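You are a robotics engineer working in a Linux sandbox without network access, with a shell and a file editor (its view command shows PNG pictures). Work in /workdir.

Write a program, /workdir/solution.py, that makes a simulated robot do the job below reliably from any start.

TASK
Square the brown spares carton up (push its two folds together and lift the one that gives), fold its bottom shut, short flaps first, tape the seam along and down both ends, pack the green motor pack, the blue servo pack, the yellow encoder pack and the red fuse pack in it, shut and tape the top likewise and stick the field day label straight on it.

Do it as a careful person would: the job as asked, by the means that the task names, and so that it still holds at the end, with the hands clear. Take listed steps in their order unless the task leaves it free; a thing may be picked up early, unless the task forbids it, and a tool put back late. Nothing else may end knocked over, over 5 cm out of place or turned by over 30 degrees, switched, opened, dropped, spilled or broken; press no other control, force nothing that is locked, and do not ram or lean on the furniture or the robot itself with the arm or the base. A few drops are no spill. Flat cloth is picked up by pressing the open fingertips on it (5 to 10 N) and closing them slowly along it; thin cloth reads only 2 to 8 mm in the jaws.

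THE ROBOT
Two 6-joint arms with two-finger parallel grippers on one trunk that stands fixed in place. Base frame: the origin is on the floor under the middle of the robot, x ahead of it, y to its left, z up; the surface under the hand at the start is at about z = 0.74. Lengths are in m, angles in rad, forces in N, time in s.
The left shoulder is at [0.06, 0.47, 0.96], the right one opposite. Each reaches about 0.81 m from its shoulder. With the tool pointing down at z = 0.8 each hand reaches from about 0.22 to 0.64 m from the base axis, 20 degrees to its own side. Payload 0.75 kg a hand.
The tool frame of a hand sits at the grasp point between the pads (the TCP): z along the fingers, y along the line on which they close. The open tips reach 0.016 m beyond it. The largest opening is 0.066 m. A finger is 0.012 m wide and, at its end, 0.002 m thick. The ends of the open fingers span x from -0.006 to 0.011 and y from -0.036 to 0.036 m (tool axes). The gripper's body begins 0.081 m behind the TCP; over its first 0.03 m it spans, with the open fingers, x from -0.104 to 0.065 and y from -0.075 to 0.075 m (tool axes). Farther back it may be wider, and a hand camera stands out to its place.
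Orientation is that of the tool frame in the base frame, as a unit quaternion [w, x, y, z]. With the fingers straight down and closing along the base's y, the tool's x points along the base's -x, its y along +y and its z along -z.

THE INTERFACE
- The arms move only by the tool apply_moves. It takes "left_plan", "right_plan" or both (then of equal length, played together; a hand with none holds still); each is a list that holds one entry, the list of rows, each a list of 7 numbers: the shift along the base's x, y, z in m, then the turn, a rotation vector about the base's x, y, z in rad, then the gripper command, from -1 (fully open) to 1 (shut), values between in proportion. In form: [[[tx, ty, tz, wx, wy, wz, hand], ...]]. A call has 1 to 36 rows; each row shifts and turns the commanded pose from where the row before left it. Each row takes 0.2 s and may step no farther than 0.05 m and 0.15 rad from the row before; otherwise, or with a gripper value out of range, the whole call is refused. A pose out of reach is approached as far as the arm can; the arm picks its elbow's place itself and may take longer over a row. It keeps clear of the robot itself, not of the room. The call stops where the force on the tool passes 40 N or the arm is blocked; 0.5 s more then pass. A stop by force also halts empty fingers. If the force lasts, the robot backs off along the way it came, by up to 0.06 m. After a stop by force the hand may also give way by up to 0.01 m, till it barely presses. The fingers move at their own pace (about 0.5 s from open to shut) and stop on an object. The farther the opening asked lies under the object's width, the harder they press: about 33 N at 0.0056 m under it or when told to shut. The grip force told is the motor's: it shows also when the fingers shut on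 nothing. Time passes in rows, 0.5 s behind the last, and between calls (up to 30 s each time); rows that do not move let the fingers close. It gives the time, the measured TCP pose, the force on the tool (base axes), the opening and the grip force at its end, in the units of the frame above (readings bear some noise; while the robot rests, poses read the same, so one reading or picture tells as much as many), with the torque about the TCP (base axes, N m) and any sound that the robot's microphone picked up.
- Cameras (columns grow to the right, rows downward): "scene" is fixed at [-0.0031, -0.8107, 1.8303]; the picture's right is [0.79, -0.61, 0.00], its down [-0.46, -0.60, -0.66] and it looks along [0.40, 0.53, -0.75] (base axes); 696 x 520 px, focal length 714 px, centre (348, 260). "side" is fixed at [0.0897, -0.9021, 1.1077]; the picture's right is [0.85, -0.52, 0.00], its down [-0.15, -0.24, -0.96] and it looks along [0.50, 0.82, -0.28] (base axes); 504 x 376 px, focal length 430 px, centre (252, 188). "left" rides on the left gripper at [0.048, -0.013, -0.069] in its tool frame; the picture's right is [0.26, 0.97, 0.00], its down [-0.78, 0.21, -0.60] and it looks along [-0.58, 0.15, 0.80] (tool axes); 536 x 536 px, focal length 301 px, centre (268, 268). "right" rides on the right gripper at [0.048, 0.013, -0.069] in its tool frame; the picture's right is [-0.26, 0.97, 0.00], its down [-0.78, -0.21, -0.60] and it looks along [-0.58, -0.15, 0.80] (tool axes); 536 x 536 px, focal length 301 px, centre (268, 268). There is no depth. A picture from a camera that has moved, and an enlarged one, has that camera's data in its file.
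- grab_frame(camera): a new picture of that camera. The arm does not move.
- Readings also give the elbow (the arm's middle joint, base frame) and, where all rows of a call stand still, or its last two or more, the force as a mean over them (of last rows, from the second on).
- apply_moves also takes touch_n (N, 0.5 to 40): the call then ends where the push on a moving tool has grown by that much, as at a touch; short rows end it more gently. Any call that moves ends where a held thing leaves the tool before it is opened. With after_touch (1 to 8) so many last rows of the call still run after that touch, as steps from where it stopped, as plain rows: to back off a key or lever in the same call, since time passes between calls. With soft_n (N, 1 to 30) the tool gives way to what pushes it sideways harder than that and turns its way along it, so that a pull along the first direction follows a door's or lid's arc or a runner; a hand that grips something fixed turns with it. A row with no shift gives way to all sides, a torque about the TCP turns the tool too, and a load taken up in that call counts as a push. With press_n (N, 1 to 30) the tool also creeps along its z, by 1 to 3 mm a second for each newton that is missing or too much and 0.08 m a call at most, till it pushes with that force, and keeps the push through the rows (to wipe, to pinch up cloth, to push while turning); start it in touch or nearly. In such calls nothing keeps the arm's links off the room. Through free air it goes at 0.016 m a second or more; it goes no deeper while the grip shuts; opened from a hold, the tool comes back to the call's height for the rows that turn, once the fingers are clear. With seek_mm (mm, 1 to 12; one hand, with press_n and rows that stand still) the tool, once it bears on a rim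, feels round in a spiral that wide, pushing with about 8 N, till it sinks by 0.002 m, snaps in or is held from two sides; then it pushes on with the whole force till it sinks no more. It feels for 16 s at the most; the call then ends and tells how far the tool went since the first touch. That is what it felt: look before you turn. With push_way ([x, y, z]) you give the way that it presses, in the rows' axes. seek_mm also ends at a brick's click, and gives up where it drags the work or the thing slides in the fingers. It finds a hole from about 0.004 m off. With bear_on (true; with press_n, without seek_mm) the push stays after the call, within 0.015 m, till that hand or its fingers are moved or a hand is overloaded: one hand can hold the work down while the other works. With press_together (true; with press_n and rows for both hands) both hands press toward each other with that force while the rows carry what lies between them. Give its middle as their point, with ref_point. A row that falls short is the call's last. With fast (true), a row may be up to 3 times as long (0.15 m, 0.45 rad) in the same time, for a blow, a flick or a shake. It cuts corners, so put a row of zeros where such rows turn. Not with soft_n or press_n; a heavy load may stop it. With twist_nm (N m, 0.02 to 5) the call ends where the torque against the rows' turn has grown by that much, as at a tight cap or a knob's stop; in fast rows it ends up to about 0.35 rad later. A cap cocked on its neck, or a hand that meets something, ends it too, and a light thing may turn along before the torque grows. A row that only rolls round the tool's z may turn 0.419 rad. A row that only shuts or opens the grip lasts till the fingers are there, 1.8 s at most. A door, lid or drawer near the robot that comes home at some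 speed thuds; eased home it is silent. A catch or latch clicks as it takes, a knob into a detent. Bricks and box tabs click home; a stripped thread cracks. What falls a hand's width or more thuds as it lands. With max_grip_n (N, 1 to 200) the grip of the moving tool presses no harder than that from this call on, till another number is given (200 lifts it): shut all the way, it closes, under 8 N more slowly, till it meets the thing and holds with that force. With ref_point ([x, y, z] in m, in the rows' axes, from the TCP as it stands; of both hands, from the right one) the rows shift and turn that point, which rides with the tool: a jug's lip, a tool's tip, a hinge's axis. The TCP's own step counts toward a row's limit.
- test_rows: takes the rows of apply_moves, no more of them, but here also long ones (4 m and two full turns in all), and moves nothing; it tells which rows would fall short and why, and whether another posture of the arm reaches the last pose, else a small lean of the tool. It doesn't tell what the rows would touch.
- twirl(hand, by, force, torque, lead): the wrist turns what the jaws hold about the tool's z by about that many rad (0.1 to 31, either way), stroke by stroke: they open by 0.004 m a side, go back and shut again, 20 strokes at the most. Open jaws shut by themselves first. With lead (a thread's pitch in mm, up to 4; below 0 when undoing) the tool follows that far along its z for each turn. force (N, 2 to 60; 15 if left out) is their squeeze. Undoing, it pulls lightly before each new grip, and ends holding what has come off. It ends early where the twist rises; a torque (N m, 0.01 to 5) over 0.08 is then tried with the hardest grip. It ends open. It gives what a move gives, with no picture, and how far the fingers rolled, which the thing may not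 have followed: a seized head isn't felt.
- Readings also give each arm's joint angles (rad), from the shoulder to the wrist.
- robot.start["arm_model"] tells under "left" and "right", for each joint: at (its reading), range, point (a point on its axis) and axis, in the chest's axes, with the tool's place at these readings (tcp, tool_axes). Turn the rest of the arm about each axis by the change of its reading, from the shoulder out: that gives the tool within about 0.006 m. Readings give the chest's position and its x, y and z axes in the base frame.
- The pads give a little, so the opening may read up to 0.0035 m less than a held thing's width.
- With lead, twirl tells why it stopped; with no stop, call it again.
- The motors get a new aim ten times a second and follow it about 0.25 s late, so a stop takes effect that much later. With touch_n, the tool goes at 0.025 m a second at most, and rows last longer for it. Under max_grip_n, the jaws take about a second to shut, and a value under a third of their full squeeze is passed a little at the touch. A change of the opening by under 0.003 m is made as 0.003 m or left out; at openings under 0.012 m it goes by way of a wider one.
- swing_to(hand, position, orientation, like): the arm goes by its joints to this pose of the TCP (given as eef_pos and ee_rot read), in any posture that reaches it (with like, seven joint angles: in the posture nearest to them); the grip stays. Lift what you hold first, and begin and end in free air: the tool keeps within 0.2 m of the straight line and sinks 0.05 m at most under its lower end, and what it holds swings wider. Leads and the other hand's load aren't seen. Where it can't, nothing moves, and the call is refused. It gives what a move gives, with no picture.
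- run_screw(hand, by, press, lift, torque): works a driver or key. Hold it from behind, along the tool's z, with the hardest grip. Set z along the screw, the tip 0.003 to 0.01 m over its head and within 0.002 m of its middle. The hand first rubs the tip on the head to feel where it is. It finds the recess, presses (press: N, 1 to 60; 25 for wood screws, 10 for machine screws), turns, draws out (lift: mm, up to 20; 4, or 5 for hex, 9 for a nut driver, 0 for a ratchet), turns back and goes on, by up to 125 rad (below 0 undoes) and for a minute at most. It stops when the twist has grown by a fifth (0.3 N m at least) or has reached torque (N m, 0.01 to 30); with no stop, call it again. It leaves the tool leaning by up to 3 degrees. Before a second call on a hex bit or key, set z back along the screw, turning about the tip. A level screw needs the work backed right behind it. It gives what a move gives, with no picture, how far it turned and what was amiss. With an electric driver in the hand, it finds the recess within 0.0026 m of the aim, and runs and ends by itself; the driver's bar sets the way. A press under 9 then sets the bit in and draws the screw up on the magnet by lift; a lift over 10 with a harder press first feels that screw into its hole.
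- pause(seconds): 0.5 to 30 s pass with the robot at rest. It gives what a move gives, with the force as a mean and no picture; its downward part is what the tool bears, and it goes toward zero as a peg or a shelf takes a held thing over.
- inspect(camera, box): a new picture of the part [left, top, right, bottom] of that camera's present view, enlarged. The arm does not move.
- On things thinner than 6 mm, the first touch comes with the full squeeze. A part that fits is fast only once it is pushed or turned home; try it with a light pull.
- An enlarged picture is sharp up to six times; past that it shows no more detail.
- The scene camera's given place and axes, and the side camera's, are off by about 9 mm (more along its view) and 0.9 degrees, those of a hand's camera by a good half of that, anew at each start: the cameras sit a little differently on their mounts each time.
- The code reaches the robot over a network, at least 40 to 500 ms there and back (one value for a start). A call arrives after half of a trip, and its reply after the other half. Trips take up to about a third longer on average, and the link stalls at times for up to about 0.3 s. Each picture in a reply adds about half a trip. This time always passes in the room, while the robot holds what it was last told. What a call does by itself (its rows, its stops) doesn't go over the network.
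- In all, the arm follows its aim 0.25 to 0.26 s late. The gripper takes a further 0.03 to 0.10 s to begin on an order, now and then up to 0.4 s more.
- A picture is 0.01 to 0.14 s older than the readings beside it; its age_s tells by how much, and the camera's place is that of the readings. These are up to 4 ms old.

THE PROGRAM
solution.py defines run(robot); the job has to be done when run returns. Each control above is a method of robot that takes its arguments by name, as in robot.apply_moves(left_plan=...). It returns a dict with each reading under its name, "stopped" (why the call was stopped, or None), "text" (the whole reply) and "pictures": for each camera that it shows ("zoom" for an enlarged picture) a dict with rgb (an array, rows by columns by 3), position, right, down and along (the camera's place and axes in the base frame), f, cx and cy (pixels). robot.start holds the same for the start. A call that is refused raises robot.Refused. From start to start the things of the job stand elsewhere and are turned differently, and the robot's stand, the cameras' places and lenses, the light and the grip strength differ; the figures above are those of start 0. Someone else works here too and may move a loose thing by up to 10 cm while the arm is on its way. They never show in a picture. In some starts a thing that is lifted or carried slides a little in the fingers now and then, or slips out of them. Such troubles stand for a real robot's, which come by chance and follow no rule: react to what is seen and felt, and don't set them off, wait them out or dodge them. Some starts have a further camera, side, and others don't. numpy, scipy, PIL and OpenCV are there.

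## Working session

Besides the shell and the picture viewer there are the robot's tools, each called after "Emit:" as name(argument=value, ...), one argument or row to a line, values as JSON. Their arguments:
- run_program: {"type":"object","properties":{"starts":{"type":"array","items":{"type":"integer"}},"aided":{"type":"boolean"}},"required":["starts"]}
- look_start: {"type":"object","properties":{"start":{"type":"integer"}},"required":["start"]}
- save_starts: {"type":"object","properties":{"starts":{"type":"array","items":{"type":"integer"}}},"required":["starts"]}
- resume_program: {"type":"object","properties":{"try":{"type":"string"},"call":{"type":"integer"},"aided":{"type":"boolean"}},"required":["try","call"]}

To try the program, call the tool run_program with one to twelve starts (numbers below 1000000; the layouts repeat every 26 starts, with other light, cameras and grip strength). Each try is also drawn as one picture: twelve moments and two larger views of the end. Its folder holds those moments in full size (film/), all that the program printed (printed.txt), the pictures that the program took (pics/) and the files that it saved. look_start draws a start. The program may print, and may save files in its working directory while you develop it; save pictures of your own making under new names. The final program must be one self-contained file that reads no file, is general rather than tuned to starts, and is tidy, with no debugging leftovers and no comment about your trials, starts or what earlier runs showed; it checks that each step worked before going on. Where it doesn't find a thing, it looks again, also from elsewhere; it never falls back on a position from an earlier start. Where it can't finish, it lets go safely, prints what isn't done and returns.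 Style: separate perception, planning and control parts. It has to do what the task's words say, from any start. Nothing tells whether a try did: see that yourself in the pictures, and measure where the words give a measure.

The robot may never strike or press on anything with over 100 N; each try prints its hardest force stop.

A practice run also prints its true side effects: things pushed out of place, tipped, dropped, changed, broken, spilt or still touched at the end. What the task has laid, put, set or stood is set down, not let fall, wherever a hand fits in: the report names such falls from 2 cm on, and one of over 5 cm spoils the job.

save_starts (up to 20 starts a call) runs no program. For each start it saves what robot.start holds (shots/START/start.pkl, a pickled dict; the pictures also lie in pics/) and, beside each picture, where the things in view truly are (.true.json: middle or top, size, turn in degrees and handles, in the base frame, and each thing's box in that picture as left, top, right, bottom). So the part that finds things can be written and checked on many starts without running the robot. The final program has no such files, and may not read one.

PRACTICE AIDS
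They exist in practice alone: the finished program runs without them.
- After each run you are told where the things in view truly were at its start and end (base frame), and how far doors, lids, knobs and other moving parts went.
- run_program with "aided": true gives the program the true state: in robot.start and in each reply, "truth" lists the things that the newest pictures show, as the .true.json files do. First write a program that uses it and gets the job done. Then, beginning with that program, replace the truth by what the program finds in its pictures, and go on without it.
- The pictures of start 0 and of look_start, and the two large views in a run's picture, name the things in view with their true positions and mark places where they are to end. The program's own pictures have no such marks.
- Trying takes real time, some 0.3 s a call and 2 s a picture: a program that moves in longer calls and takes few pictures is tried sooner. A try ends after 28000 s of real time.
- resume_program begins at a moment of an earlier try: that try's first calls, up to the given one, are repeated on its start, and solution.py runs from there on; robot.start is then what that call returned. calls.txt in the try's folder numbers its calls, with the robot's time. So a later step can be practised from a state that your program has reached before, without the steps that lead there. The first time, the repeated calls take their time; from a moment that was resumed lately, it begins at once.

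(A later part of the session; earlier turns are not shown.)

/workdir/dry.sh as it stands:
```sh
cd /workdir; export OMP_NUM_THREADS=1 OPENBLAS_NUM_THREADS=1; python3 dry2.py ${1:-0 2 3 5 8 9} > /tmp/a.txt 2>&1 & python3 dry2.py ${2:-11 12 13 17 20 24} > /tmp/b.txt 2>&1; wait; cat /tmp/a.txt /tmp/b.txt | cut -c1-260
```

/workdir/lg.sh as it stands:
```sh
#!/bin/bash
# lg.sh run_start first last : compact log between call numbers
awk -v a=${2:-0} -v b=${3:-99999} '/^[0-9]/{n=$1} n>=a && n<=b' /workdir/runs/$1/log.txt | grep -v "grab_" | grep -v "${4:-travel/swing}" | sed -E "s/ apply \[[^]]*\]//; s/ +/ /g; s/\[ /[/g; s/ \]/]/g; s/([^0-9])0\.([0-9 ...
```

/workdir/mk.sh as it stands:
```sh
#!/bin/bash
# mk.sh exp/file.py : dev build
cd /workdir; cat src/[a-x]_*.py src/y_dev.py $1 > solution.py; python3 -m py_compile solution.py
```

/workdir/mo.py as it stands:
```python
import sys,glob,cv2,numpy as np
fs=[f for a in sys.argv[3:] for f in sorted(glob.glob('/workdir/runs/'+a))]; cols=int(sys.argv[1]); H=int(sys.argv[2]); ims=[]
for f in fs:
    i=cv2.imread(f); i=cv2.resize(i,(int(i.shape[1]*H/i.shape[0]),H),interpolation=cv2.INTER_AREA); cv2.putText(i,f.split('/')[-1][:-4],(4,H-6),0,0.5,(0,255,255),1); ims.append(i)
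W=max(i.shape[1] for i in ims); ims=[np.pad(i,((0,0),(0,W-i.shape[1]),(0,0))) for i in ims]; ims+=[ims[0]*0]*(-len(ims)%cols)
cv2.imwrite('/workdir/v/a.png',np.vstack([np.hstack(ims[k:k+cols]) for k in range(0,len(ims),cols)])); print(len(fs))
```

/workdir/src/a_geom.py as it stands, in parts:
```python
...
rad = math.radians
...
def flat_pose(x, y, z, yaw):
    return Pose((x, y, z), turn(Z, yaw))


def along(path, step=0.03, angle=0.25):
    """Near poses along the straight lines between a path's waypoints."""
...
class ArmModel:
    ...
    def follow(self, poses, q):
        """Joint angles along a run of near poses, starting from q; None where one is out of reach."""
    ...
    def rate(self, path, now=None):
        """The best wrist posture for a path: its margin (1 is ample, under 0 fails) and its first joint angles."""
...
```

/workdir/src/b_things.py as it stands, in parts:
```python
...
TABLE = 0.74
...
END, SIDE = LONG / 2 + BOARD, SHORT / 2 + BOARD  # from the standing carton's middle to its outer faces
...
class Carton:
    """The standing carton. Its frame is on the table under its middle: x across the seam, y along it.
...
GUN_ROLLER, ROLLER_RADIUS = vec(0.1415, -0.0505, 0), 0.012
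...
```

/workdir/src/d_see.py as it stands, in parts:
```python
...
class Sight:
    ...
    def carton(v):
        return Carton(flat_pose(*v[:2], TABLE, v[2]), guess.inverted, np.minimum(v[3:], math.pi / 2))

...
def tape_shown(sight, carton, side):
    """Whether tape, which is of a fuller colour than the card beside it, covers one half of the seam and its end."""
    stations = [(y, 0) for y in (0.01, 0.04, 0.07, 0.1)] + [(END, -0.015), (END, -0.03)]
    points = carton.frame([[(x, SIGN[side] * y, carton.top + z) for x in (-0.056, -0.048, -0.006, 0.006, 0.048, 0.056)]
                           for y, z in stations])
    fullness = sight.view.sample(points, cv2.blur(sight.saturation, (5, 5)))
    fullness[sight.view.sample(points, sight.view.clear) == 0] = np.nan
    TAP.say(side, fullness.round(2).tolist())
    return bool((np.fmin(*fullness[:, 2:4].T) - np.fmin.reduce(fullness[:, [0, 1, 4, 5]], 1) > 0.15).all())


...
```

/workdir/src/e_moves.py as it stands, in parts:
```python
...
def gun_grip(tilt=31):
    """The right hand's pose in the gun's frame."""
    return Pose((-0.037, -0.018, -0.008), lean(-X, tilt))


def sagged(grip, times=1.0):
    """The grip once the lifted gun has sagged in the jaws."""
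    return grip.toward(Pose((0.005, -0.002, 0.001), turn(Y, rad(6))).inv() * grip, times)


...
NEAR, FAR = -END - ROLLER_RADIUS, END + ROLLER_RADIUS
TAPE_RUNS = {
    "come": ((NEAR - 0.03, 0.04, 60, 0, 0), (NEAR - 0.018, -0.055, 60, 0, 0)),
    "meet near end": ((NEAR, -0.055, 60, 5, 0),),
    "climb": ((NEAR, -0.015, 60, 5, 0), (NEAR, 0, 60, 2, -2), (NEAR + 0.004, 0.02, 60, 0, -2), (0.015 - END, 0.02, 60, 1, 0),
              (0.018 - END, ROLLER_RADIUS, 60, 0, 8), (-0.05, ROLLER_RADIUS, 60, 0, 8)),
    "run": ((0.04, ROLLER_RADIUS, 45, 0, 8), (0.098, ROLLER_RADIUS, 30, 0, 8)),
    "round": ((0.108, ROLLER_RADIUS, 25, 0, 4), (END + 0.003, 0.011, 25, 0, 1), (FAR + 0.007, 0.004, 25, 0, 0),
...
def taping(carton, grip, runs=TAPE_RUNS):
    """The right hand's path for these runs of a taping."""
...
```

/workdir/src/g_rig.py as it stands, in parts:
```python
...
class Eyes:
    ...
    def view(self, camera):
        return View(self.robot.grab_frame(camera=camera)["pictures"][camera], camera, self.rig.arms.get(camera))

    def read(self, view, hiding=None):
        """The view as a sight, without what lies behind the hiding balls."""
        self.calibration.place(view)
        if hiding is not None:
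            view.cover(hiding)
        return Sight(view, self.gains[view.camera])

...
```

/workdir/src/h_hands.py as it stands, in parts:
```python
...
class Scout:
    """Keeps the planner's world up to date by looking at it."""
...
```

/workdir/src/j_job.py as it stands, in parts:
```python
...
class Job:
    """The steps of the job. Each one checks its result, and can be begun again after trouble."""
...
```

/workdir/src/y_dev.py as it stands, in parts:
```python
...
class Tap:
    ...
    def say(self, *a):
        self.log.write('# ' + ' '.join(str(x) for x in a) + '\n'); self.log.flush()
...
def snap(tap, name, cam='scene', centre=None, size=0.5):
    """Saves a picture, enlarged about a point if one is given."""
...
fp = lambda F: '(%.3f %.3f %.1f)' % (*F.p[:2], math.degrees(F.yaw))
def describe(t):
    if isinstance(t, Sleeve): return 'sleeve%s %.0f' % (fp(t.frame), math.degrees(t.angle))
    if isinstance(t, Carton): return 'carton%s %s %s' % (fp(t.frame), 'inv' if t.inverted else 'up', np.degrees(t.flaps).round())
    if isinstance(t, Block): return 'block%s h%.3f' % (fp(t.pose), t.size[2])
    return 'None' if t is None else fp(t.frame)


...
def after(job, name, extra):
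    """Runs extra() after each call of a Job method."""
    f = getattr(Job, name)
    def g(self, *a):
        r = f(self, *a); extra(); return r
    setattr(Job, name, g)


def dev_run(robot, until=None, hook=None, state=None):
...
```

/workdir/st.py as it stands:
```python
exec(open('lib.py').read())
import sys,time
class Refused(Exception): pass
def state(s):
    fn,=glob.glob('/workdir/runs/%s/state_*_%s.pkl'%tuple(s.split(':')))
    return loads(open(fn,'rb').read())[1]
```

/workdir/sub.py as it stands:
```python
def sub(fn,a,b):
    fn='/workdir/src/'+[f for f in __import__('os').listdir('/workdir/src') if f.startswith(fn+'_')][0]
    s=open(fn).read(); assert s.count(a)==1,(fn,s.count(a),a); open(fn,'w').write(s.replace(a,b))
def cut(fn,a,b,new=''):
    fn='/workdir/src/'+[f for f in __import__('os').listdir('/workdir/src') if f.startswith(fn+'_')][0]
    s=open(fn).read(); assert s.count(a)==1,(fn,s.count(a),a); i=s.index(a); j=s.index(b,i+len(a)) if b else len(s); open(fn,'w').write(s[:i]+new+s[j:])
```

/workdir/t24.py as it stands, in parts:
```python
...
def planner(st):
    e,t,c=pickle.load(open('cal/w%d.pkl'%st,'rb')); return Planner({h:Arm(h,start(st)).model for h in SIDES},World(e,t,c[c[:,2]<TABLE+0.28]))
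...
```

```bash
cd /workdir && sed -n 260,460p src/f_plan.py; cat dry.py | head -120
```

```text
            if stop == last:
                return [at(stop)[0] for stop in stops]
            reached.add(stop)
            onward = [(stop[0] + 1, *spot) for spot in spots + [last[1:]] if math.dist(spot, stop[1:]) < 0.07]
            for step in [last] if stop[0] == turns else onward + [(0, *spot) for spot in spots if stop == first]:
                if step == last or at(step)[1] > 0.1:
                    heapq.heappush(queue, (cost + 0.25 - 0.1 * at(step)[1] + math.dist(step[1:], stop[1:]), stops + [step]))
        raise Trouble("there is no room to turn the flat carton")

    @staticmethod
    def can(plan, *arguments):
        try:
            plan(*arguments)
        except Trouble:
            return False
        return True

    # ---- the carton between both hands

    def carry(self, start, goal, rolls, without=()):
        """Both hands' move between two axes of the carton, with one of these rolls; and its margin."""
        def margins(paths):
            return self.margins(Move(paths, 0.045), ("carton", *without))

        def best(roll):
            styles = list(itertools.product((0, 20, -20, 40, -40), (13, 17)) if roll else itertools.product([0], (17, 35, 56)))
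            paths = {side: choose([(0.005 * abs(aside), carrying(side, start, goal, first + aside, roll, tilt))
                                   for first in (0, 180) for aside, tilt in styles],
                                  lambda path: margins({side: path}), "carry the carton") for side in SIDES}
            return Move(paths, 0.045), min(margins(paths))

        return choose([(0.0, best(roll)) for roll in rolls if self.can(best, roll)], lambda option: option[1:],
                      "carry the carton")

    def on_flaps(self, bending, carton):
        """Both hands' move on two flaps."""
        return Move({side: choose([(0.03 * abs(more), bending(carton, side, more)) for more in (0, 2, 4, -7, -14)],
                                  lambda path: [2 * self.models[side].rate(path)[0]], "fold a flap") for side in SIDES},
                    0.02 if bending is folding_short else 0)

    def work_moves(self, carton):
        """All that the hands do at the standing carton: the moves, each with what is held in it."""
        yield Move({"left": holding_flaps(carton) + holding_aside(carton)}, MAX_GAP), None
        for grip in (gun_grip(), sagged(gun_grip(), 1.3)):
            yield Move({"right": taping(carton, grip)}, 0.02), swept(outline(Gun(Pose())), [grip.inv()])
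        yield self.on_flaps(folding_short, carton), None
        yield self.on_flaps(folding_long, carton.folded(0, 0, *[0 if carton.inverted else -60] * 2)), None
        if not carton.inverted:
            yield self.on_flaps(spreading, carton), None
            for name, size in PACKS.items():
                yield Move({"right": descent(stowed(carton, name, PACKS)[0] * pack_grip(size), 0.2)}, MAX_GAP), None

    def work_margins(self, frame):
        cartons = [Carton(frame, inverted, (0, 0, 0, 0)) for inverted in (True, False)]
        yield (cartons[1].pieces()[0][:, 0].min() - self.world.edge + 0.04) / 0.04
        yield self.world.room(outline(cartons[1].folded(0, 0, -108, -108)), ("carton", "table", *PACKS))
        try:
            for move, held in itertools.chain(*map(self.work_moves, cartons)):
                yield from self.margins(move, ("carton", "gun", *PACKS), held)
            yield self.carry(*map(clamp_axis, cartons), (180, -180), PACKS)[1] + 0.1
        except Trouble:
            yield -1.0

    def work_place(self):
        usual = flat_pose(0.42, -0.18, TABLE, rad(30))
        return choose([(effort(usual, place), place) for place in places((0.34, 0.48, 0.01), (-0.24, -0.12, 0.02),
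                                                                        (10, 40, 5))],
                      self.work_margins, "work on the carton")

    def traffic(self, way, work):
        """Low balls that cover what the carton and the hands sweep through in the whole job."""
        lying = way[-1]
        upright = Carton(work, False, np.radians((0, 0, -108, -108)))
        moves = [(self.drag(a, b), None) for a, b in zip(way, way[1:])] + [(Move(squaring(lying.frame), 0), None)]
        moves += [*self.work_moves(Carton(work, True, (0, 0, 0, 0))), *self.work_moves(upright.folded(0, 0, 0, 0))]
        for axis in [clamp_axis(upright)] + [clamp_axis(Sleeve(lying.frame * Pose(x * X), rad(90))) for x in (0, -0.04)]:
            moves.append((Move({side: [fork(side, axis, roll, 0.03) for roll in (0, 180)] for side in SIDES}, 0.045), None))
        balls = np.concatenate(
            [self.balls(side, along(path), move.gap, held) for move, held in moves for side, path in move.paths.items()]
            + [swept(outline(Sleeve.flat(0, 0, 0)) - (0, 0, TABLE, 0), along([flat.middle for flat in way], 0.02, 0.1)),
               outline(upright, *(Sleeve(lying.frame * Pose(x * X), rad(135)) for x in (0, -0.04)))])
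        return balls[balls[:, 2] - balls[:, 3] < TABLE + 0.07]

    # ---- the packs

    @staticmethod
    def grasps(side, block, stowing=False):
        """A hand's ways to take a pack, with their costs; one that it is to put into the carton it has to hold straight."""
        leans = itertools.product((8, 0, 16), [(0, 0)]) if stowing else itertools.product(
            (8, 0, 16, 24, 32, 40), ((0, 0), (9, 0), (-9, 0), (17, 0), (-17, 0), (0, 14), (0, -14)))
        for (tilt, (sideways, askew)), spun, play in itertools.product(leans, map(block.spun, range(4)), (0.026, 0.018, 0.011)):
            width = spun.size[1] + 0.006 * bool(askew)
            if width < (min(block.size[:2]) + 0.001 if stowing else 0.056):
                gripped = Block(spun.pose * flat_pose(0, 0, 0, rad(askew)), spun.size)
                yield (0.012 * abs(tilt - 8) + 0.03 * abs(sideways) + 0.02 * abs(askew)
                       + 20 * (0.026 - play + width - min(block.size[:2])),
                       Grasp(side, gripped, pack_grip(spun.size, tilt, sideways), min(width + play, MAX_GAP)))

    def grasp(self, name, side, block, stowing=False):
        return choose(self.grasps(side, block, stowing), lambda grasp: self.margins(grasp, (name,)), "take the %s pack" % name)

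    def first_to_move(self, names):
        """Which of these packs is best moved first, and by which hand. The right one has to hand it over."""
        options = [(cost + 0.25 * (side == "right") - 0.1 * grasp.block.pose.p[1], (name, grasp)) for name in names
                   for side in SIDES for cost, grasp in self.grasps(side, self.world.things[name])]
        name, grasp = choose(options, lambda option: self.margins(option[1], option[:1]), "take a pack out of the way")
        return name, grasp.side

    def spot(self, name, grasp, suits, costs):
        """Where a grasped pack is best put down: a free place that suits."""
        shoulder = self.models[grasp.side].shoulder

        def margins(block):
            yield (block.corners()[:, 0].min() - self.world.edge) / 0.02
            yield (self.world.clearance(outline(block), (name,)) - 0.01) / 0.035
            yield from suits(block)
            yield from self.margins(grasp._replace(block=block), (name,))

        return choose([(costs(place.p) + 0.002 * abs(aside),
                        standing_on(TABLE, grasp.block.size, *place.p[:2], bearing(shoulder - place.p) + rad(aside)))
                       for place in places((0.28, 0.58, 0.02), (-0.12, 0.46, 0.02), (0, 0, 1))
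                       for aside in (0, 45, -45, 90, -90)], margins, "put the %s pack down" % name)

    def handing_over(self, name, grasp):
        """Where a grasped pack is put down for the other hand to take it."""
        taker = OTHER[grasp.side]

        def suits(block):
            yield (0.64 - norm((block.pose.p - self.models[taker].shoulder)[:2])) / 0.04
            yield max(min(self.margins(Grasp(taker, spun, pack_grip(spun.size), MAX_GAP), (name,)))
                      for spun in map(block.spun, range(4)) if spun.size[1] <= spun.size[0])

        return self.spot(name, grasp, suits, lambda point: norm(point[:2] - (0.36, 0.02)))

    def in_the_way(self, name, traffic, work):
        """Whether a pack lies in the traffic, or will be out of reach once the carton stands at its work place."""
        block, later = self.world.things[name], self.with_carton(Carton(work, False, np.radians((0, 0, -60, -60))))
        return distance_from(block, traffic) < 0.01 or not (self.can(later.grasp, name, "left", block)
                                                            or self.can(later.grasp, name, "right", block, True))

    def parking(self, name, grasp, traffic):
        """Where the left hand puts a grasped pack to have it out of the traffic."""
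        return self.spot(name, grasp, lambda spot: [(distance_from(spot, traffic) - 0.018) / 0.02],
                         lambda point: 1.5 * norm((point - grasp.block.pose.p)[:2]))

    # ---- the gun

    def gun_grasp(self):
        """A grasp of the gun with which the carton can be taped. The jaws set right a gun that lies a little askew."""
        frame, carton = self.world.things["gun"].frame, self.world.things["carton"]

        def margins(grasp):
            yield from self.margins(grasp, ("gun",))
            for times in (0, 1.3):
                yield self.models["right"].rate(taping(carton, sagged(grasp.grip, times)))[0]

        return choose([(0.01 * (31 - tilt) + 0.025 * abs(askew),
                        GunGrasp(frame.turned(turn(Z, rad(askew)), frame(gun_grip().p)), gun_grip(tilt)))
                       for tilt in (31, 27, 23, 19) for askew in (0, 7, -7, 14, -14)], margins, "take the tape gun")

    def gun_return(self, frame, grip):
        """The move that lays the gun down where it was, or nearly so."""
        return choose([(0.03 * abs(askew), GunGrasp(frame.turned(turn(Z, rad(askew))), grip)) for askew in (0, 8, -8, 16, -16)],
                      lambda move: self.margins(move, ("gun", "table")), "lay the tape gun down")

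    # ---- the label

    def labelling(self):
        """The best way to take the label and stick it on, and its margin."""
        carton, label = self.world.things["carton"], self.world.things["feeder"].frame

        def margins(way):
            dabs = dabbing(way.place, 0.031, way.tilt) + dabbing(way.place, -0.033, way.tilt)
            yield from self.margins(way, ("feeder",))
            yield from self.margins(Move({way.side: laying(way.place, way.flip, way.skew)}, 0.01), ("carton",))
            yield from self.margins(Move({OTHER[way.side]: dabs}, 0.03), ("carton",))

        places = {side: carton.frame * flat_pose(-0.032, 0, carton.top, -SIGN[side] * math.pi / 2) for side in SIDES}
        way = choose([(0.02 * abs(skew) + 0.005 * (tilt - 25), Labelling(side, label, flip, skew, places[side], tilt))
                      for side in SIDES for flip in (1, -1) for skew in (0, 15, -15, 30, -30) for tilt in (25, 40, 55)],
                     margins, "take the label and stick it on")
        return way, min(margins(way)) - 0.02 * abs(way.skew)

    def labelling_place(self):
        """Where the shut carton has to stand for the label to be taken and stuck on."""
        carton = self.world.things["carton"]

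        def margins(moved):
            if moved is not carton:
                yield (moved.pieces()[0][:, 0].min() - self.world.edge + 0.01) / 0.03
                frames = along([carton.frame, moved.frame])
                yield self.world.room(outline(*map(carton.moved, frames)), ("carton", "table")) + 0.2
            planner = self.with_carton(moved)
            yield planner.labelling()[1] if self.can(planner.labelling) else -1.0
            if moved is not carton:
                move = clamp_axis(carton), clamp_axis(moved), (0,)
                yield self.carry(*move)[1] if self.can(self.carry, *move) else -1.0

        return choose([(-0.5, carton)] + [(effort(carton.frame, place), carton.moved(place)) for place in
                                          places((0.33, 0.45, 0.03), (-0.34, 0.18, 0.04), (-15, 45, 15))],
                      margins, "take the label and stick it on")
"""dry.py START|RUNDIR:CALL : runs solution.py against a kinematics-only stand-in."""
import sys,os,pickle,json,glob,runpy,io,contextlib,traceback
import numpy as np
from scipy.spatial.transform import Rotation
G=runpy.run_path('/workdir/solution.py')
class Fake:
    class Refused(Exception): pass
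    def __init__(s,arg):
        if ':' in arg:
            d,n=arg.split(':'); d=glob.glob('/workdir/runs/%s*'%d)[0]; st=int(d.split('start')[1].split('_')[0])%26
            s.start=pickle.load(open('/workdir/shots/%d/start.pkl'%st,'rb')); T={}
            for l in open(d+'/recs.jsonl'):
                r=json.loads(l)
                if r['n']>int(n): break
                s.start.update(r['read'])
                for t in r['truth'] or []: T[t['name']]=t
        else:
            st=int(arg); s.start=pickle.load(open('/workdir/shots/%d/start.pkl'%st,'rb')); T={}
            for f in glob.glob('/workdir/shots/%d/pics/*.true.json'%st):
                for t in json.load(open(f))['things']: T[t['name']]=t
        s.start['truth']=list(T.values()); s.start['dry']=True; s.r=dict(s.start)
        s.m={h:G['ArmModel'](s.start['arm_model'][h],np.array(s.start['chest position'])) for h in ('left','right')}
    def _set(s,h,P,q):
        x,y,z,w=Rotation.from_matrix(P.R).as_quat(); s.r[h+'_eef_pos']=list(P.p); s.r[h+'_ee_rot']=[w,x,y,z]
        s.r[h+'_joint angles']=list(np.insert(q,2,0))
    def apply_moves(s,**k):
        s.r=dict(s.r)
        for h in s.m:
            if h+'_plan' not in k: continue
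            w,x,y,z=s.r[h+'_ee_rot']; P=G['Pose'](s.r[h+'_eef_pos'],Rotation.from_quat([x,y,z,w]).as_matrix())
            q=np.delete(s.r[h+'_joint angles'],2)
            for row in k[h+'_plan'][0]:
                assert np.linalg.norm(row[:3])<=0.05 and np.linalg.norm(row[3:6])<=0.15,row
                P=G['Pose'](P.p+row[:3],G['from_rotvec'](row[3:6])@P.R); q2=s.m[h].follow([P],q)[0]
                if np.abs(q2-q).max()>0.5: print('!! jump',h,q.round(2),q2.round(2),file=sys.stderr)
                q=q2; s.r[h+'_finger_gap']=(1-row[6])*0.033
            s._set(h,P,q)
        s.r['time_s']+=0.5+0.2*len(next(v for a,v in k.items() if a.endswith('_plan'))[0])
        return s.r
    def swing_to(s,hand,position,orientation,like=None):
        s.r=dict(s.r); w,x,y,z=orientation; s._set(hand,G['Pose'](position,Rotation.from_quat([x,y,z,w]).as_matrix()),np.delete(like,2)); return s.r
    def pause(s,**k): return s.r
    def grab_frame(s,camera): return {'pictures':{camera:s.start['pictures'][camera]},'stopped':None}
    def inspect(s,camera,box): return {'pictures':{'zoom':s.start['pictures'][camera]},'stopped':None}
os.makedirs('/tmp/dry',exist_ok=True); os.chdir('/tmp/dry')
f=Fake(sys.argv[1]); buf=io.StringIO()
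try:
    with contextlib.redirect_stdout(buf if len(sys.argv)<3 else sys.stdout): G['run'](f)
    print('dry ok, t=%.0f'%f.r['time_s'])
except Exception:
    print(buf.getvalue()[-400:]); print(''.join(l for l in traceback.format_exc().splitlines(True) if not l.strip().startswith(('~','^')))[-1200:])
```

```bash
cd /workdir && cat > t30.py <<'E'
exec(open('st.py').read())
J=state('063_start8:305'); M=J.planner.models['right']; print(M.ranges.round(2).tolist(), fp(J.work))
for W in ((0.42,-0.18,30),(0.37,-0.2,25),(0.37,-0.18,30),(0.42,-0.2,20),(0.40,-0.14,30),(0.44,-0.14,35)):
  for inv in (True,False):
    c=Carton(flat_pose(W[0],W[1],TABLE,rad(W[2])),inv,(0,0,0,0)); o=''
    for sl in (60,70,75,80,85):
        TAPE_RUNS['x']=((NEAR-0.03,0.04,60,0,0),(NEAR-0.018,-0.055,sl,0,0),(NEAR,-0.055,sl,0,0),(NEAR,0,sl,0,0),(NEAR+0.004,0.02,sl,0,0),(-0.05,0.012,60,0,0),(0.098,0.012,30,0,0))
        r=[M.rate(taping(c,sagged(gun_grip(),t),['x'])) for t in (0,1.3)]
        q=M.follow(along(taping(c,sagged(gun_grip(),0.5),['x'])[:2]),r[0][1])[-1] if r[0][1] is not None else None
        o+=' | %d %.2f %.2f'%(sl,r[0][0],r[1][0])+(' %s'%q.round(2) if sl==75 and q is not None else '')
    print(W,inv,o)
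E
python3 t30.py
```

```text
[[-3.05, 3.05], [-1.82, 1.22], [0.03, 3.11], [-3.05, 3.05], [-1.83, 2.2], [-3.05, 3.05]] (0.370 -0.200 25.0)
(0.42, -0.18, 30) True  | 60 1.40 1.43 | 70 0.38 1.39 | 75 0.07 0.51 [ 0.43 -0.12  2.06  2.82 -0.21  0.04] | 80 -1.00 -1.00 | 85 -1.00 -1.00
(0.42, -0.18, 30) False  | 60 1.27 1.75 | 70 0.56 0.62 | 75 0.02 0.14 [ 0.43  0.01  2.2  -2.36  0.09 -1.05] | 80 -1.00 -1.00 | 85 -1.00 -1.00
(0.37, -0.2, 25) True  | 60 1.85 1.13 | 70 1.13 1.01 | 75 0.57 0.75 [ 0.49 -0.32  2.27 -0.75  0.28 -2.6 ] | 80 0.20 0.23 | 85 -1.00 -1.00
(0.37, -0.2, 25) False  | 60 2.17 2.20 | 70 1.32 1.26 | 75 0.74 0.62 [ 0.49 -0.18  2.42 -1.96  0.21 -1.36] | 80 0.09 0.06 | 85 -1.00 -1.00
(0.37, -0.18, 30) True  | 60 1.64 1.00 | 70 0.78 1.00 | 75 0.28 1.00 [ 0.51 -0.26  2.21  2.55 -0.24  0.35] | 80 -1.00 -0.43 | 85 -1.00 -1.00
(0.37, -0.18, 30) False  | 60 1.78 2.19 | 70 1.01 0.97 | 75 0.40 0.36 [ 0.51 -0.13  2.36 -2.13  0.16 -1.23] | 80 -1.00 -0.05 | 85 -1.00 -1.00
(0.42, -0.2, 20) True  | 60 2.04 0.81 | 70 1.30 0.81 | 75 0.77 0.74 [ 0.46 -0.2   2.15 -0.86  0.31 -2.46] | 80 0.31 0.72 | 85 -1.00 -0.85
(0.42, -0.2, 20) False  | 60 2.06 1.42 | 70 1.42 1.42 | 75 0.88 0.84 [ 0.46 -0.07  2.29 -1.83  0.24 -1.46] | 80 0.32 0.29 | 85 -1.00 -0.92
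(0.4, -0.14, 30) True  | 60 1.77 0.69 | 70 1.01 0.69 | 75 0.53 0.69 [ 0.57 -0.11  2.06 -0.75  0.28 -2.6 ] | 80 0.19 0.38 | 85 -1.00 -1.00
(0.4, -0.14, 30) False  | 60 1.92 1.29 | 70 1.15 1.19 | 75 0.65 0.65 [ 0.57  0.01  2.19 -1.84  0.19 -1.48] | 80 0.08 0.21 | 85 -1.00 -1.00
(0.44, -0.14, 35) True  | 60 1.08 1.63 | 70 0.24 1.12 | 75 -0.57 0.06 [ 0.47  0.03  1.9   3.01 -0.22 -0.16] | 80 -1.00 -1.00 | 85 -1.00 -1.00
(0.44, -0.14, 35) False  | 60 0.99 1.47 | 70 0.31 0.50 | 75 -0.21 0.21 [ 0.47  0.14  2.03  0.92 -0.04  1.93] | 80 -1.00 -1.00 | 85 -1.00 -1.00
```

```bash
cd /workdir && python3 - <<'E'
from sub import *
cut('e','    "come": (','    "run": (','''    "come": ((NEAR - 0.03, 0.04, 62, 0, 0), (NEAR - 0.018, -0.053, 70, 0, 0)),
    "meet near end": ((NEAR, -0.053, 70, 5, 0),),
    "climb": ((NEAR, -0.015, 68, 5, 0), (NEAR, 0, 66, 3, -2), (NEAR + 0.004, 0.02, 63, 0, -2), (0.015 - END, 0.02, 60, 1, 0),
              (0.018 - END, ROLLER_RADIUS, 60, 0, 8), (-0.05, ROLLER_RADIUS, 60, 0, 8)),
''')
sub('d',"    TAP.say(side, fullness.round(2).tolist())\n","")
E
cat > exp/r.py <<'E'
def hook(job,tap):
    after(job,'meet',lambda: tap.say('met',describe(job.carton),job.rig['right'].force))
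    for n in ('slide','turn_over','spread'): after(job,n,lambda: snap(tap,'c','scene',job.carton.frame((0,0,0.1)),0.6))
    f=Scout.look_at_end
    def g(self,side):
        s=f(self,side); cv2.imwrite('s_%03d_end.png'%tap.n,s.view.rgb[...,::-1]); return s
    Scout.look_at_end=g
    Job.attempt=lambda self,w,step: (step(),True)[1]
def run(robot): dev_run(robot, until=9, hook=hook, state='063_start8:305')
E
./mk.sh exp/r.py; (bash dry.sh > /tmp/dry.out 2>&1 &)
```

```text
(no output)
```

Emit:
resume_program(
  try="063_start8",
  call=305,
  aided=true,
)

```text
start 8: the program crashed; ended at 825 s after 108 calls; force stops 1, the hardest at 40 N; side effects: none; picture: runs/076_start8/film.png
truly, at the start (base frame, m): brown spares carton middle [0.383, -0.287, 0.742], turned -7.0 degrees; green motor pack middle [0.329, 0.038, 0.76], turned -167.0 degrees; brown spares carton inside top [0.377, -0.331, 0.818], turned -7.0 degrees; blue servo pack middle [0.58, -0.101, 0.757], turned 53.0 degrees; yellow encoder pack middle [0.421, -0.121, 0.759], turned 109.0 degrees; red fuse pack middle [0.402, 0.117, 0.752], turned 161.0 degrees; field day label middle [0.501, 0.013, 0.815], turned -90.0 degrees; brown spares carton left bottom flap middle [0.337, -0.367, 0.748], turned to 0.0 degrees (shut 90.0, open 0.0); brown spares carton front bottom flap middle [0.371, -0.375, 0.742], turned to 0.0 degrees (shut 90.0, open 0.0); brown spares carton left wall middle [0.348, -0.282, 0.748], turned to 2.0 degrees (shut 90.0, open 0.0); brown spares carton back bottom flap middle [0.52, -0.394, 0.751], turned to 0.0 degrees (shut 90.0, open 0.0); brown spares carton back wall middle [0.532, -0.306, 0.751], turned to 178.0 degrees (shut 90.0, open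 0.0); brown spares carton left top flap middle [0.359, -0.198, 0.748], turned to 0.0 degrees (shut 90.0, open 0.0); brown spares carton right bottom flap middle [0.555, -0.395, 0.744], turned to -0.0 degrees (shut 90.0, open 0.0); brown spares carton front top flap middle [0.394, -0.199, 0.742], turned to 0.0 degrees (shut 90.0, open 0.0); red tape gun middle [0.433, -0.629, 0.769], turned 15.0 degrees
truly, at the end (base frame, m): brown spares carton middle [0.446, -0.16, 0.792], turned -68.0 degrees; green motor pack middle [0.419, 0.342, 0.76], turned -19.0 degrees; brown spares carton inside top [0.375, -0.188, 0.748], turned -68.0 degrees; blue servo pack middle [0.556, 0.387, 0.757], turned 171.0 degrees; yellow encoder pack middle [0.296, 0.302, 0.759], turned 100.0 degrees; red fuse pack middle [0.395, 0.244, 0.752], turned -42.0 degrees; field day label middle [0.501, 0.013, 0.815], turned -90.0 degrees; brown spares carton back top flap middle [0.275, -0.235, 0.862], turned to -60.8 degrees (shut 90.0, open 0.0); brown spares carton left top flap middle [0.338, -0.095, 0.876], turned to 13.3 degrees (shut 90.0, open 0.0); brown spares carton back wall middle [0.306, -0.222, 0.792], turned to 92.5 degrees (shut 90.0, open 0.0); brown spares carton front top flap middle [0.453, -0.157, 0.88], turned to -11.2 degrees (shut 90.0, open 0.0); brown spares carton left wall middle [0.335, -0.087, 0.792], turned to 87.5 degrees (shut 90.0, open 0.0); brown spares carton right top flap middle [0.418, -0.295, 0.877], turned to -0.1 degrees (shut 90.0, open 0.0); brown spares carton back bottom flap middle [0.342, -0.208, 0.742], turned to 90.1 degrees (shut 90.0, open 0.0); brown spares carton left bottom flap middle [0.35, -0.122, 0.746], turned to 89.9 degrees (shut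 90.0, open 0.0); brown spares carton right wall middle [0.418, -0.295, 0.792], turned to 87.5 degrees (shut 90.0, open 0.0)
truly, parts that move: brown spares carton left bottom flap turns from 90 (shut) to 0 (open) degrees: 0 at the start, 0 to 90.9 on the way, 89.9 at the end; brown spares carton front bottom flap turns from 90 (shut) to 0 (open) degrees: 0 at the start, 0 to 90.3 on the way, 90.2 at the end; brown spares carton left wall turns from 90 (shut) to 0 (open) degrees: 2 at the start, 2 to 87.6 on the way, 87.5 at the end; brown spares carton back bottom flap turns from 90 (shut) to 0 (open) degrees: 0 at the start, 0 to 90.4 on the way, 90.1 at the end; brown spares carton back wall turns from 90 (shut) to 0 (open) degrees: 178 at the start, 92.5 to 178 on the way, 92.5 at the end; brown spares carton left top flap turns from 90 (shut) to 0 (open) degrees: 0 at the start, 0 to 28.9 on the way, 13.3 at the end; brown spares carton right bottom flap turns from 90 (shut) to 0 (open) degrees: -0 at the start, -0 to 93 on the way, 89.9 at the end; brown spares carton front top flap turns from 90 (shut) to 0 (open) degrees: 0 at the start, -25.7 to 2.1 on the way, -11.2 at the end
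Traceback (most recent call last):
  File "solution.py", line 2609, in run
    def run(robot): dev_run(robot, until=9, hook=hook, state='063_start8:305')
                    ~~~~~~~^^^^^^^^^^^^^^^^^^^^^^^^^^^^^^^^^^^^^^^^^^^^^^^^^^^
  File "solution.py", line 2598, in dev_run
    if not job.attempt(words, step): print('FAILED at', i, tap.n); return job
           ~~~~~~~~~~~^^^^^^^^^^^^^
  File "solution.py", line 2608, in <lambda>
    Job.attempt=lambda self,w,step: (step(),True)[1]
                                     ~~~~^^
  File "solution.py", line 2553, in g
    r = f(self, *a); extra(); return r
  File "solution.py", line 2306, in spread
    if self.bend(spreading, 3, -60)[2:].max() > -30:
       ~~~~~~~~~^^^^^^^^^^^^^^^^^^^
  File "solution.py", line 2297, in bend
    return np.degrees(self.scout.locate("carton").flaps)
                      ~~~~~~~~~~~~~~~~~^^^^^^^^^^
  File "solution.py", line 2019, in locate
    sights += look()
              ~~~~^^
  File "solution.py", line 1958, in look
    self.hands.begin(self.planner.watch(*view))
    ~~~~~~~~~~~~~~~~^^^^^^^^^^^^^^^^^^^^^^^^^^^
  File "solution.py", line 1915, in begin
    self.travel(side, path, move.gap, k > 0 or there and len(move.paths) > 1)
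    ~~~~~~~~~~~^^^^^^^^^^^^^^^^^^^^^^^^^^^^^^^^^^^^^^^^^^^^^^^^^^^^^^^^^^^^^^
  File "solution.py", line 1908, in travel
    self.rig.swing({side: q}, spin=0.7 if held is None else 0.4)
    ~~~~~~~~~~~~~~^^^^^^^^^^^^^^^^^^^^^^^^^^^^^^^^^^^^^^^^^^^^^^
  File "solution.py", line 1842, in swing
    self.play({s: [self[s].model.chain(q)[0] for q in np.linspace(starts[s], goals[s], rows + 1)[1:]] for s in goals})
    ~~~~~~~~~^^^^^^^^^^^^^^^^^^^^^^^^^^^^^^^^^^^^^^^^^^^^^^^^^^^^^^^^^^^^^^^^^^^^^^^^^^^^^^^^^^^^^^^^^^^^^^^^^^^^^^^^^
  File "solution.py", line 1792, in play
    raise Trouble("a move fell short")
<run_path>.Trouble: a move fell short
```

```bash
cd /workdir && W=210 ./lg.sh 076_start8 305 600 "travel/swing\|set_jaws\|settle"; python3 mo.py 3 420 "076_start8/s_*"
```

```text
# find_held_gun (.456 -.305 -62.7) .2s 
316 614s <lambda>/tape/run_tape |l p[.348 -.158 .991] e[-1 -1 6] f[1 -2 2] g66
317 616s <lambda>/tape/run_tape |l p[.346 -.155 .936] e[-3 2 1] f[1 -2 21] g66
318 619s tape/run_tape/reach |r p[.448 -.288 1.05] e[1 3 5] f[0 1 -2] g22
321 622s g/meet/roll |r p[.44 -.279 1.048] e[3 -2 3] f[8 -2 -5] g22
# met carton(.375 -.200 34.7) inv [90. 90. 90. 90.] [7.8 -2.5 -5.2]
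322 630s tape/run_tape/roll |r p[.379 -.194 1.098] e[4 -5 -4] f[0 -4 4] g22 || heard: rip, rip, rip
323 632s <lambda>/tape/run_tape |l p[.344 -.151 .967] e[0 -2 2] f[2 -3 -2] g66
325 636s <lambda>/tape/run_tape |l p[.391 -.115 .934] e[3 2 0] f[1 -1 17] g0
326 643s tape/run_tape/roll |r p[.249 -.002 1.047] e[2 0 -3] f[1 -4 3] g22 || heard: rip, rip, rip, rip, rip
327 648s tape/run_tape/roll |r p[.223 .032 1.023] e[1 -2 6] f[-1 1 -3] g22
329 650s g/meet/roll |r p[.225 .027 1.012] e[-1 -1 -6] f[-3 11 -6] g22 || heard: rip
# met carton(.377 -.202 34.7) inv [90. 90. 90. 90.] [-3. 10.8 -5.7]
330 658s tape/run_tape/roll |r p[.256 -.013 1.04] e[1 0 6] f[0 -4 -4] g22 || heard: rip, snap
331 661s <lambda>/tape/run_tape |l p[.389 -.117 1.015] e[0 0 -3] f[0 -1 -2] g0
332 666s tape/run_tape/roll |r p[.435 -.271 1.157] e[1 1 6] f[3 3 -4] g22
335 679s tape/return_gun/reach |r p[.403 -.658 .801] e[1 -1 4] f[0 1 -2] g22
337 683s <lambda>/tape/return_gun |r p[.405 -.657 .764] e[3 -1 2] f[-3 2 2] g22
338 684s <lambda>/tape/return_gun |r p[.406 -.657 .763] e[4 -1 3] f[-1 0 16] g22
340 689s <lambda>/tape/return_gun |r p[.403 -.658 .931] e[1 -2 0] f[-1 0 -2] g52
# find_carton carton(.380 -.204 37.0) inv [81. 86. 90. 89.] .1s TRUE in [.373, -.197, .911] y-52.0 tNone bb=90 bw=92 fb=90 ft=0 lb=90 lt=13 lw=87 rb=93 rw=87
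# STEP 6 turning it over 352
360 721s slide/carry/reach |l p[.294 -.091 .862] e[0 0 2] f[0 -1 1] g45 |r p[.465 -.318 .86] e[0 0 0] f[0 -1 0] g45
362 724s g/slide/carry |l p[.304 -.112 .851] e[-3 -4 1] f[-10 19 0] g45 |r p[.454 -.311 .848] e[1 -11 -1] f[12 -12 -2] g45
363 727s g/slide/carry |l p[.319 -.093 .842] e[0 -2 -8] f[-2 5 -2] g45 |r p[.422 -.32 .847] e[2 -11 -2] f[10 -13 -2] g45
364 728s g/slide/carry |l p[.319 -.093 .843] e[0 -2 -4] f[-6 12 0] g45 |r p[.422 -.32 .847] e[1 -11 -1] f[6 -13 1] g45
365 732s g/slide/carry |l p[.299 -.056 1.017] e[-4 -2 -3] f[-1 0 -3] g45 |r p[.438 -.345 1.018] e[0 0 -1] f[0 1 -1] g45
# find_carton carton(.370 -.203 27.9) inv [80. 84. 90. 75.] .1s TRUE in [.365, -.195, .911] y-62.0 tNone bb=90 bt=-9 bw=92 fb=90 ft=0 lb=90 lt=13 lw=87 rb=92 rw=87
372 inspe {'camera': 'scene', 'box': [66, 111, 513, 445]} 740s g/<lambda>/snap
382 758s turn_over/carry/reach |l p[.299 -.071 .853] e[1 0 1] f[-1 3 3] g45 |r p[.441 -.336 .853] e[1 0 1] f[-5 0 1] g45
385 763s g/turn_over/carry |l p[.303 -.093 .843] e[-5 -2 2] f[-8 13 2] g45 |r p[.43 -.319 .842] e[0 -3 0] f[9 -9 -1] g45
386 771s g/turn_over/carry |l p[.318 -.083 .901] e[3 1 1] f[-5 12 -2] g45 |r p[.425 -.322 .896] e[-2 -4 -4] f[8 -11 -6] g45
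387 776s g/turn_over/carry |l p[.32 -.082 .9] e[5 1 -2] f[-3 10 -4] g45 |r p[.427 -.324 .903] e[2 -6 0] f[-1 -8 1] g45
388 778s g/turn_over/carry |l p[.32 -.081 .827] e[5 1 3] f[-7 15 3] g45 |r p[.426 -.323 .827] e[1 -5 3] f[2 -11 4] g45
389 782s g/turn_over/carry |l p[.298 -.046 .995] e[0 0 -1] f[-1 1 -3] g45 |r p[.443 -.354 .995] e[1 0 -1] f[1 0 -2] g45
# find_carton carton(.373 -.197 23.9) up [9. 2. 2. -7.] .1s TRUE in [.367, -.19, .748] y-66.0 tNone bb=90 bt=-8 bw=92 ft=0 lb=89 lt=13 lw=87 rt=0 rw=87
398 inspe {'camera': 'scene', 'box': [67, 108, 512, 440]} 797s g/<lambda>/snap
# STEP 7 opening its top wide 398
406 810s spread/bend/reach |l p[.393 -.102 .917] e[1 0 5] f[0 -2 3] g0 |r p[.293 -.161 .914] e[-1 0 -1] f[0 0 2] g0
409 817s g/spread/bend |l p[.427 -.112 .907] e[-34 -40 64] f[-5 -5 38] g0 |r p[.229 -.192 .844] e[3 -2 -2] f[0 0 7] g0
410 pause {'seconds': 3} 818s spread/bend/pause STOP=stopped (left hand): the force on the tool passed its limit at 40 N ;  |l p[.426 -.113 .907] e[-35 -42 63] f[-1 1 3] g0 |r p[.23 -.192 .845] e[3 -1 -1] f[0 0
411 821s g/spread/bend |l p[.425 -.127 1.083] e[-16 -47 100] f[-1 1 -3] g0 |r p[.25 -.178 .99] e[4 3 5] f[1 1 -2] g0
413 swing {'hand': 'left'} 824s swing/take_over/jump |l p[.32 -.09 1.148] e[40 -91 66] f[-1 2 -1] g0
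# TROUBLE a move fell short
4
```

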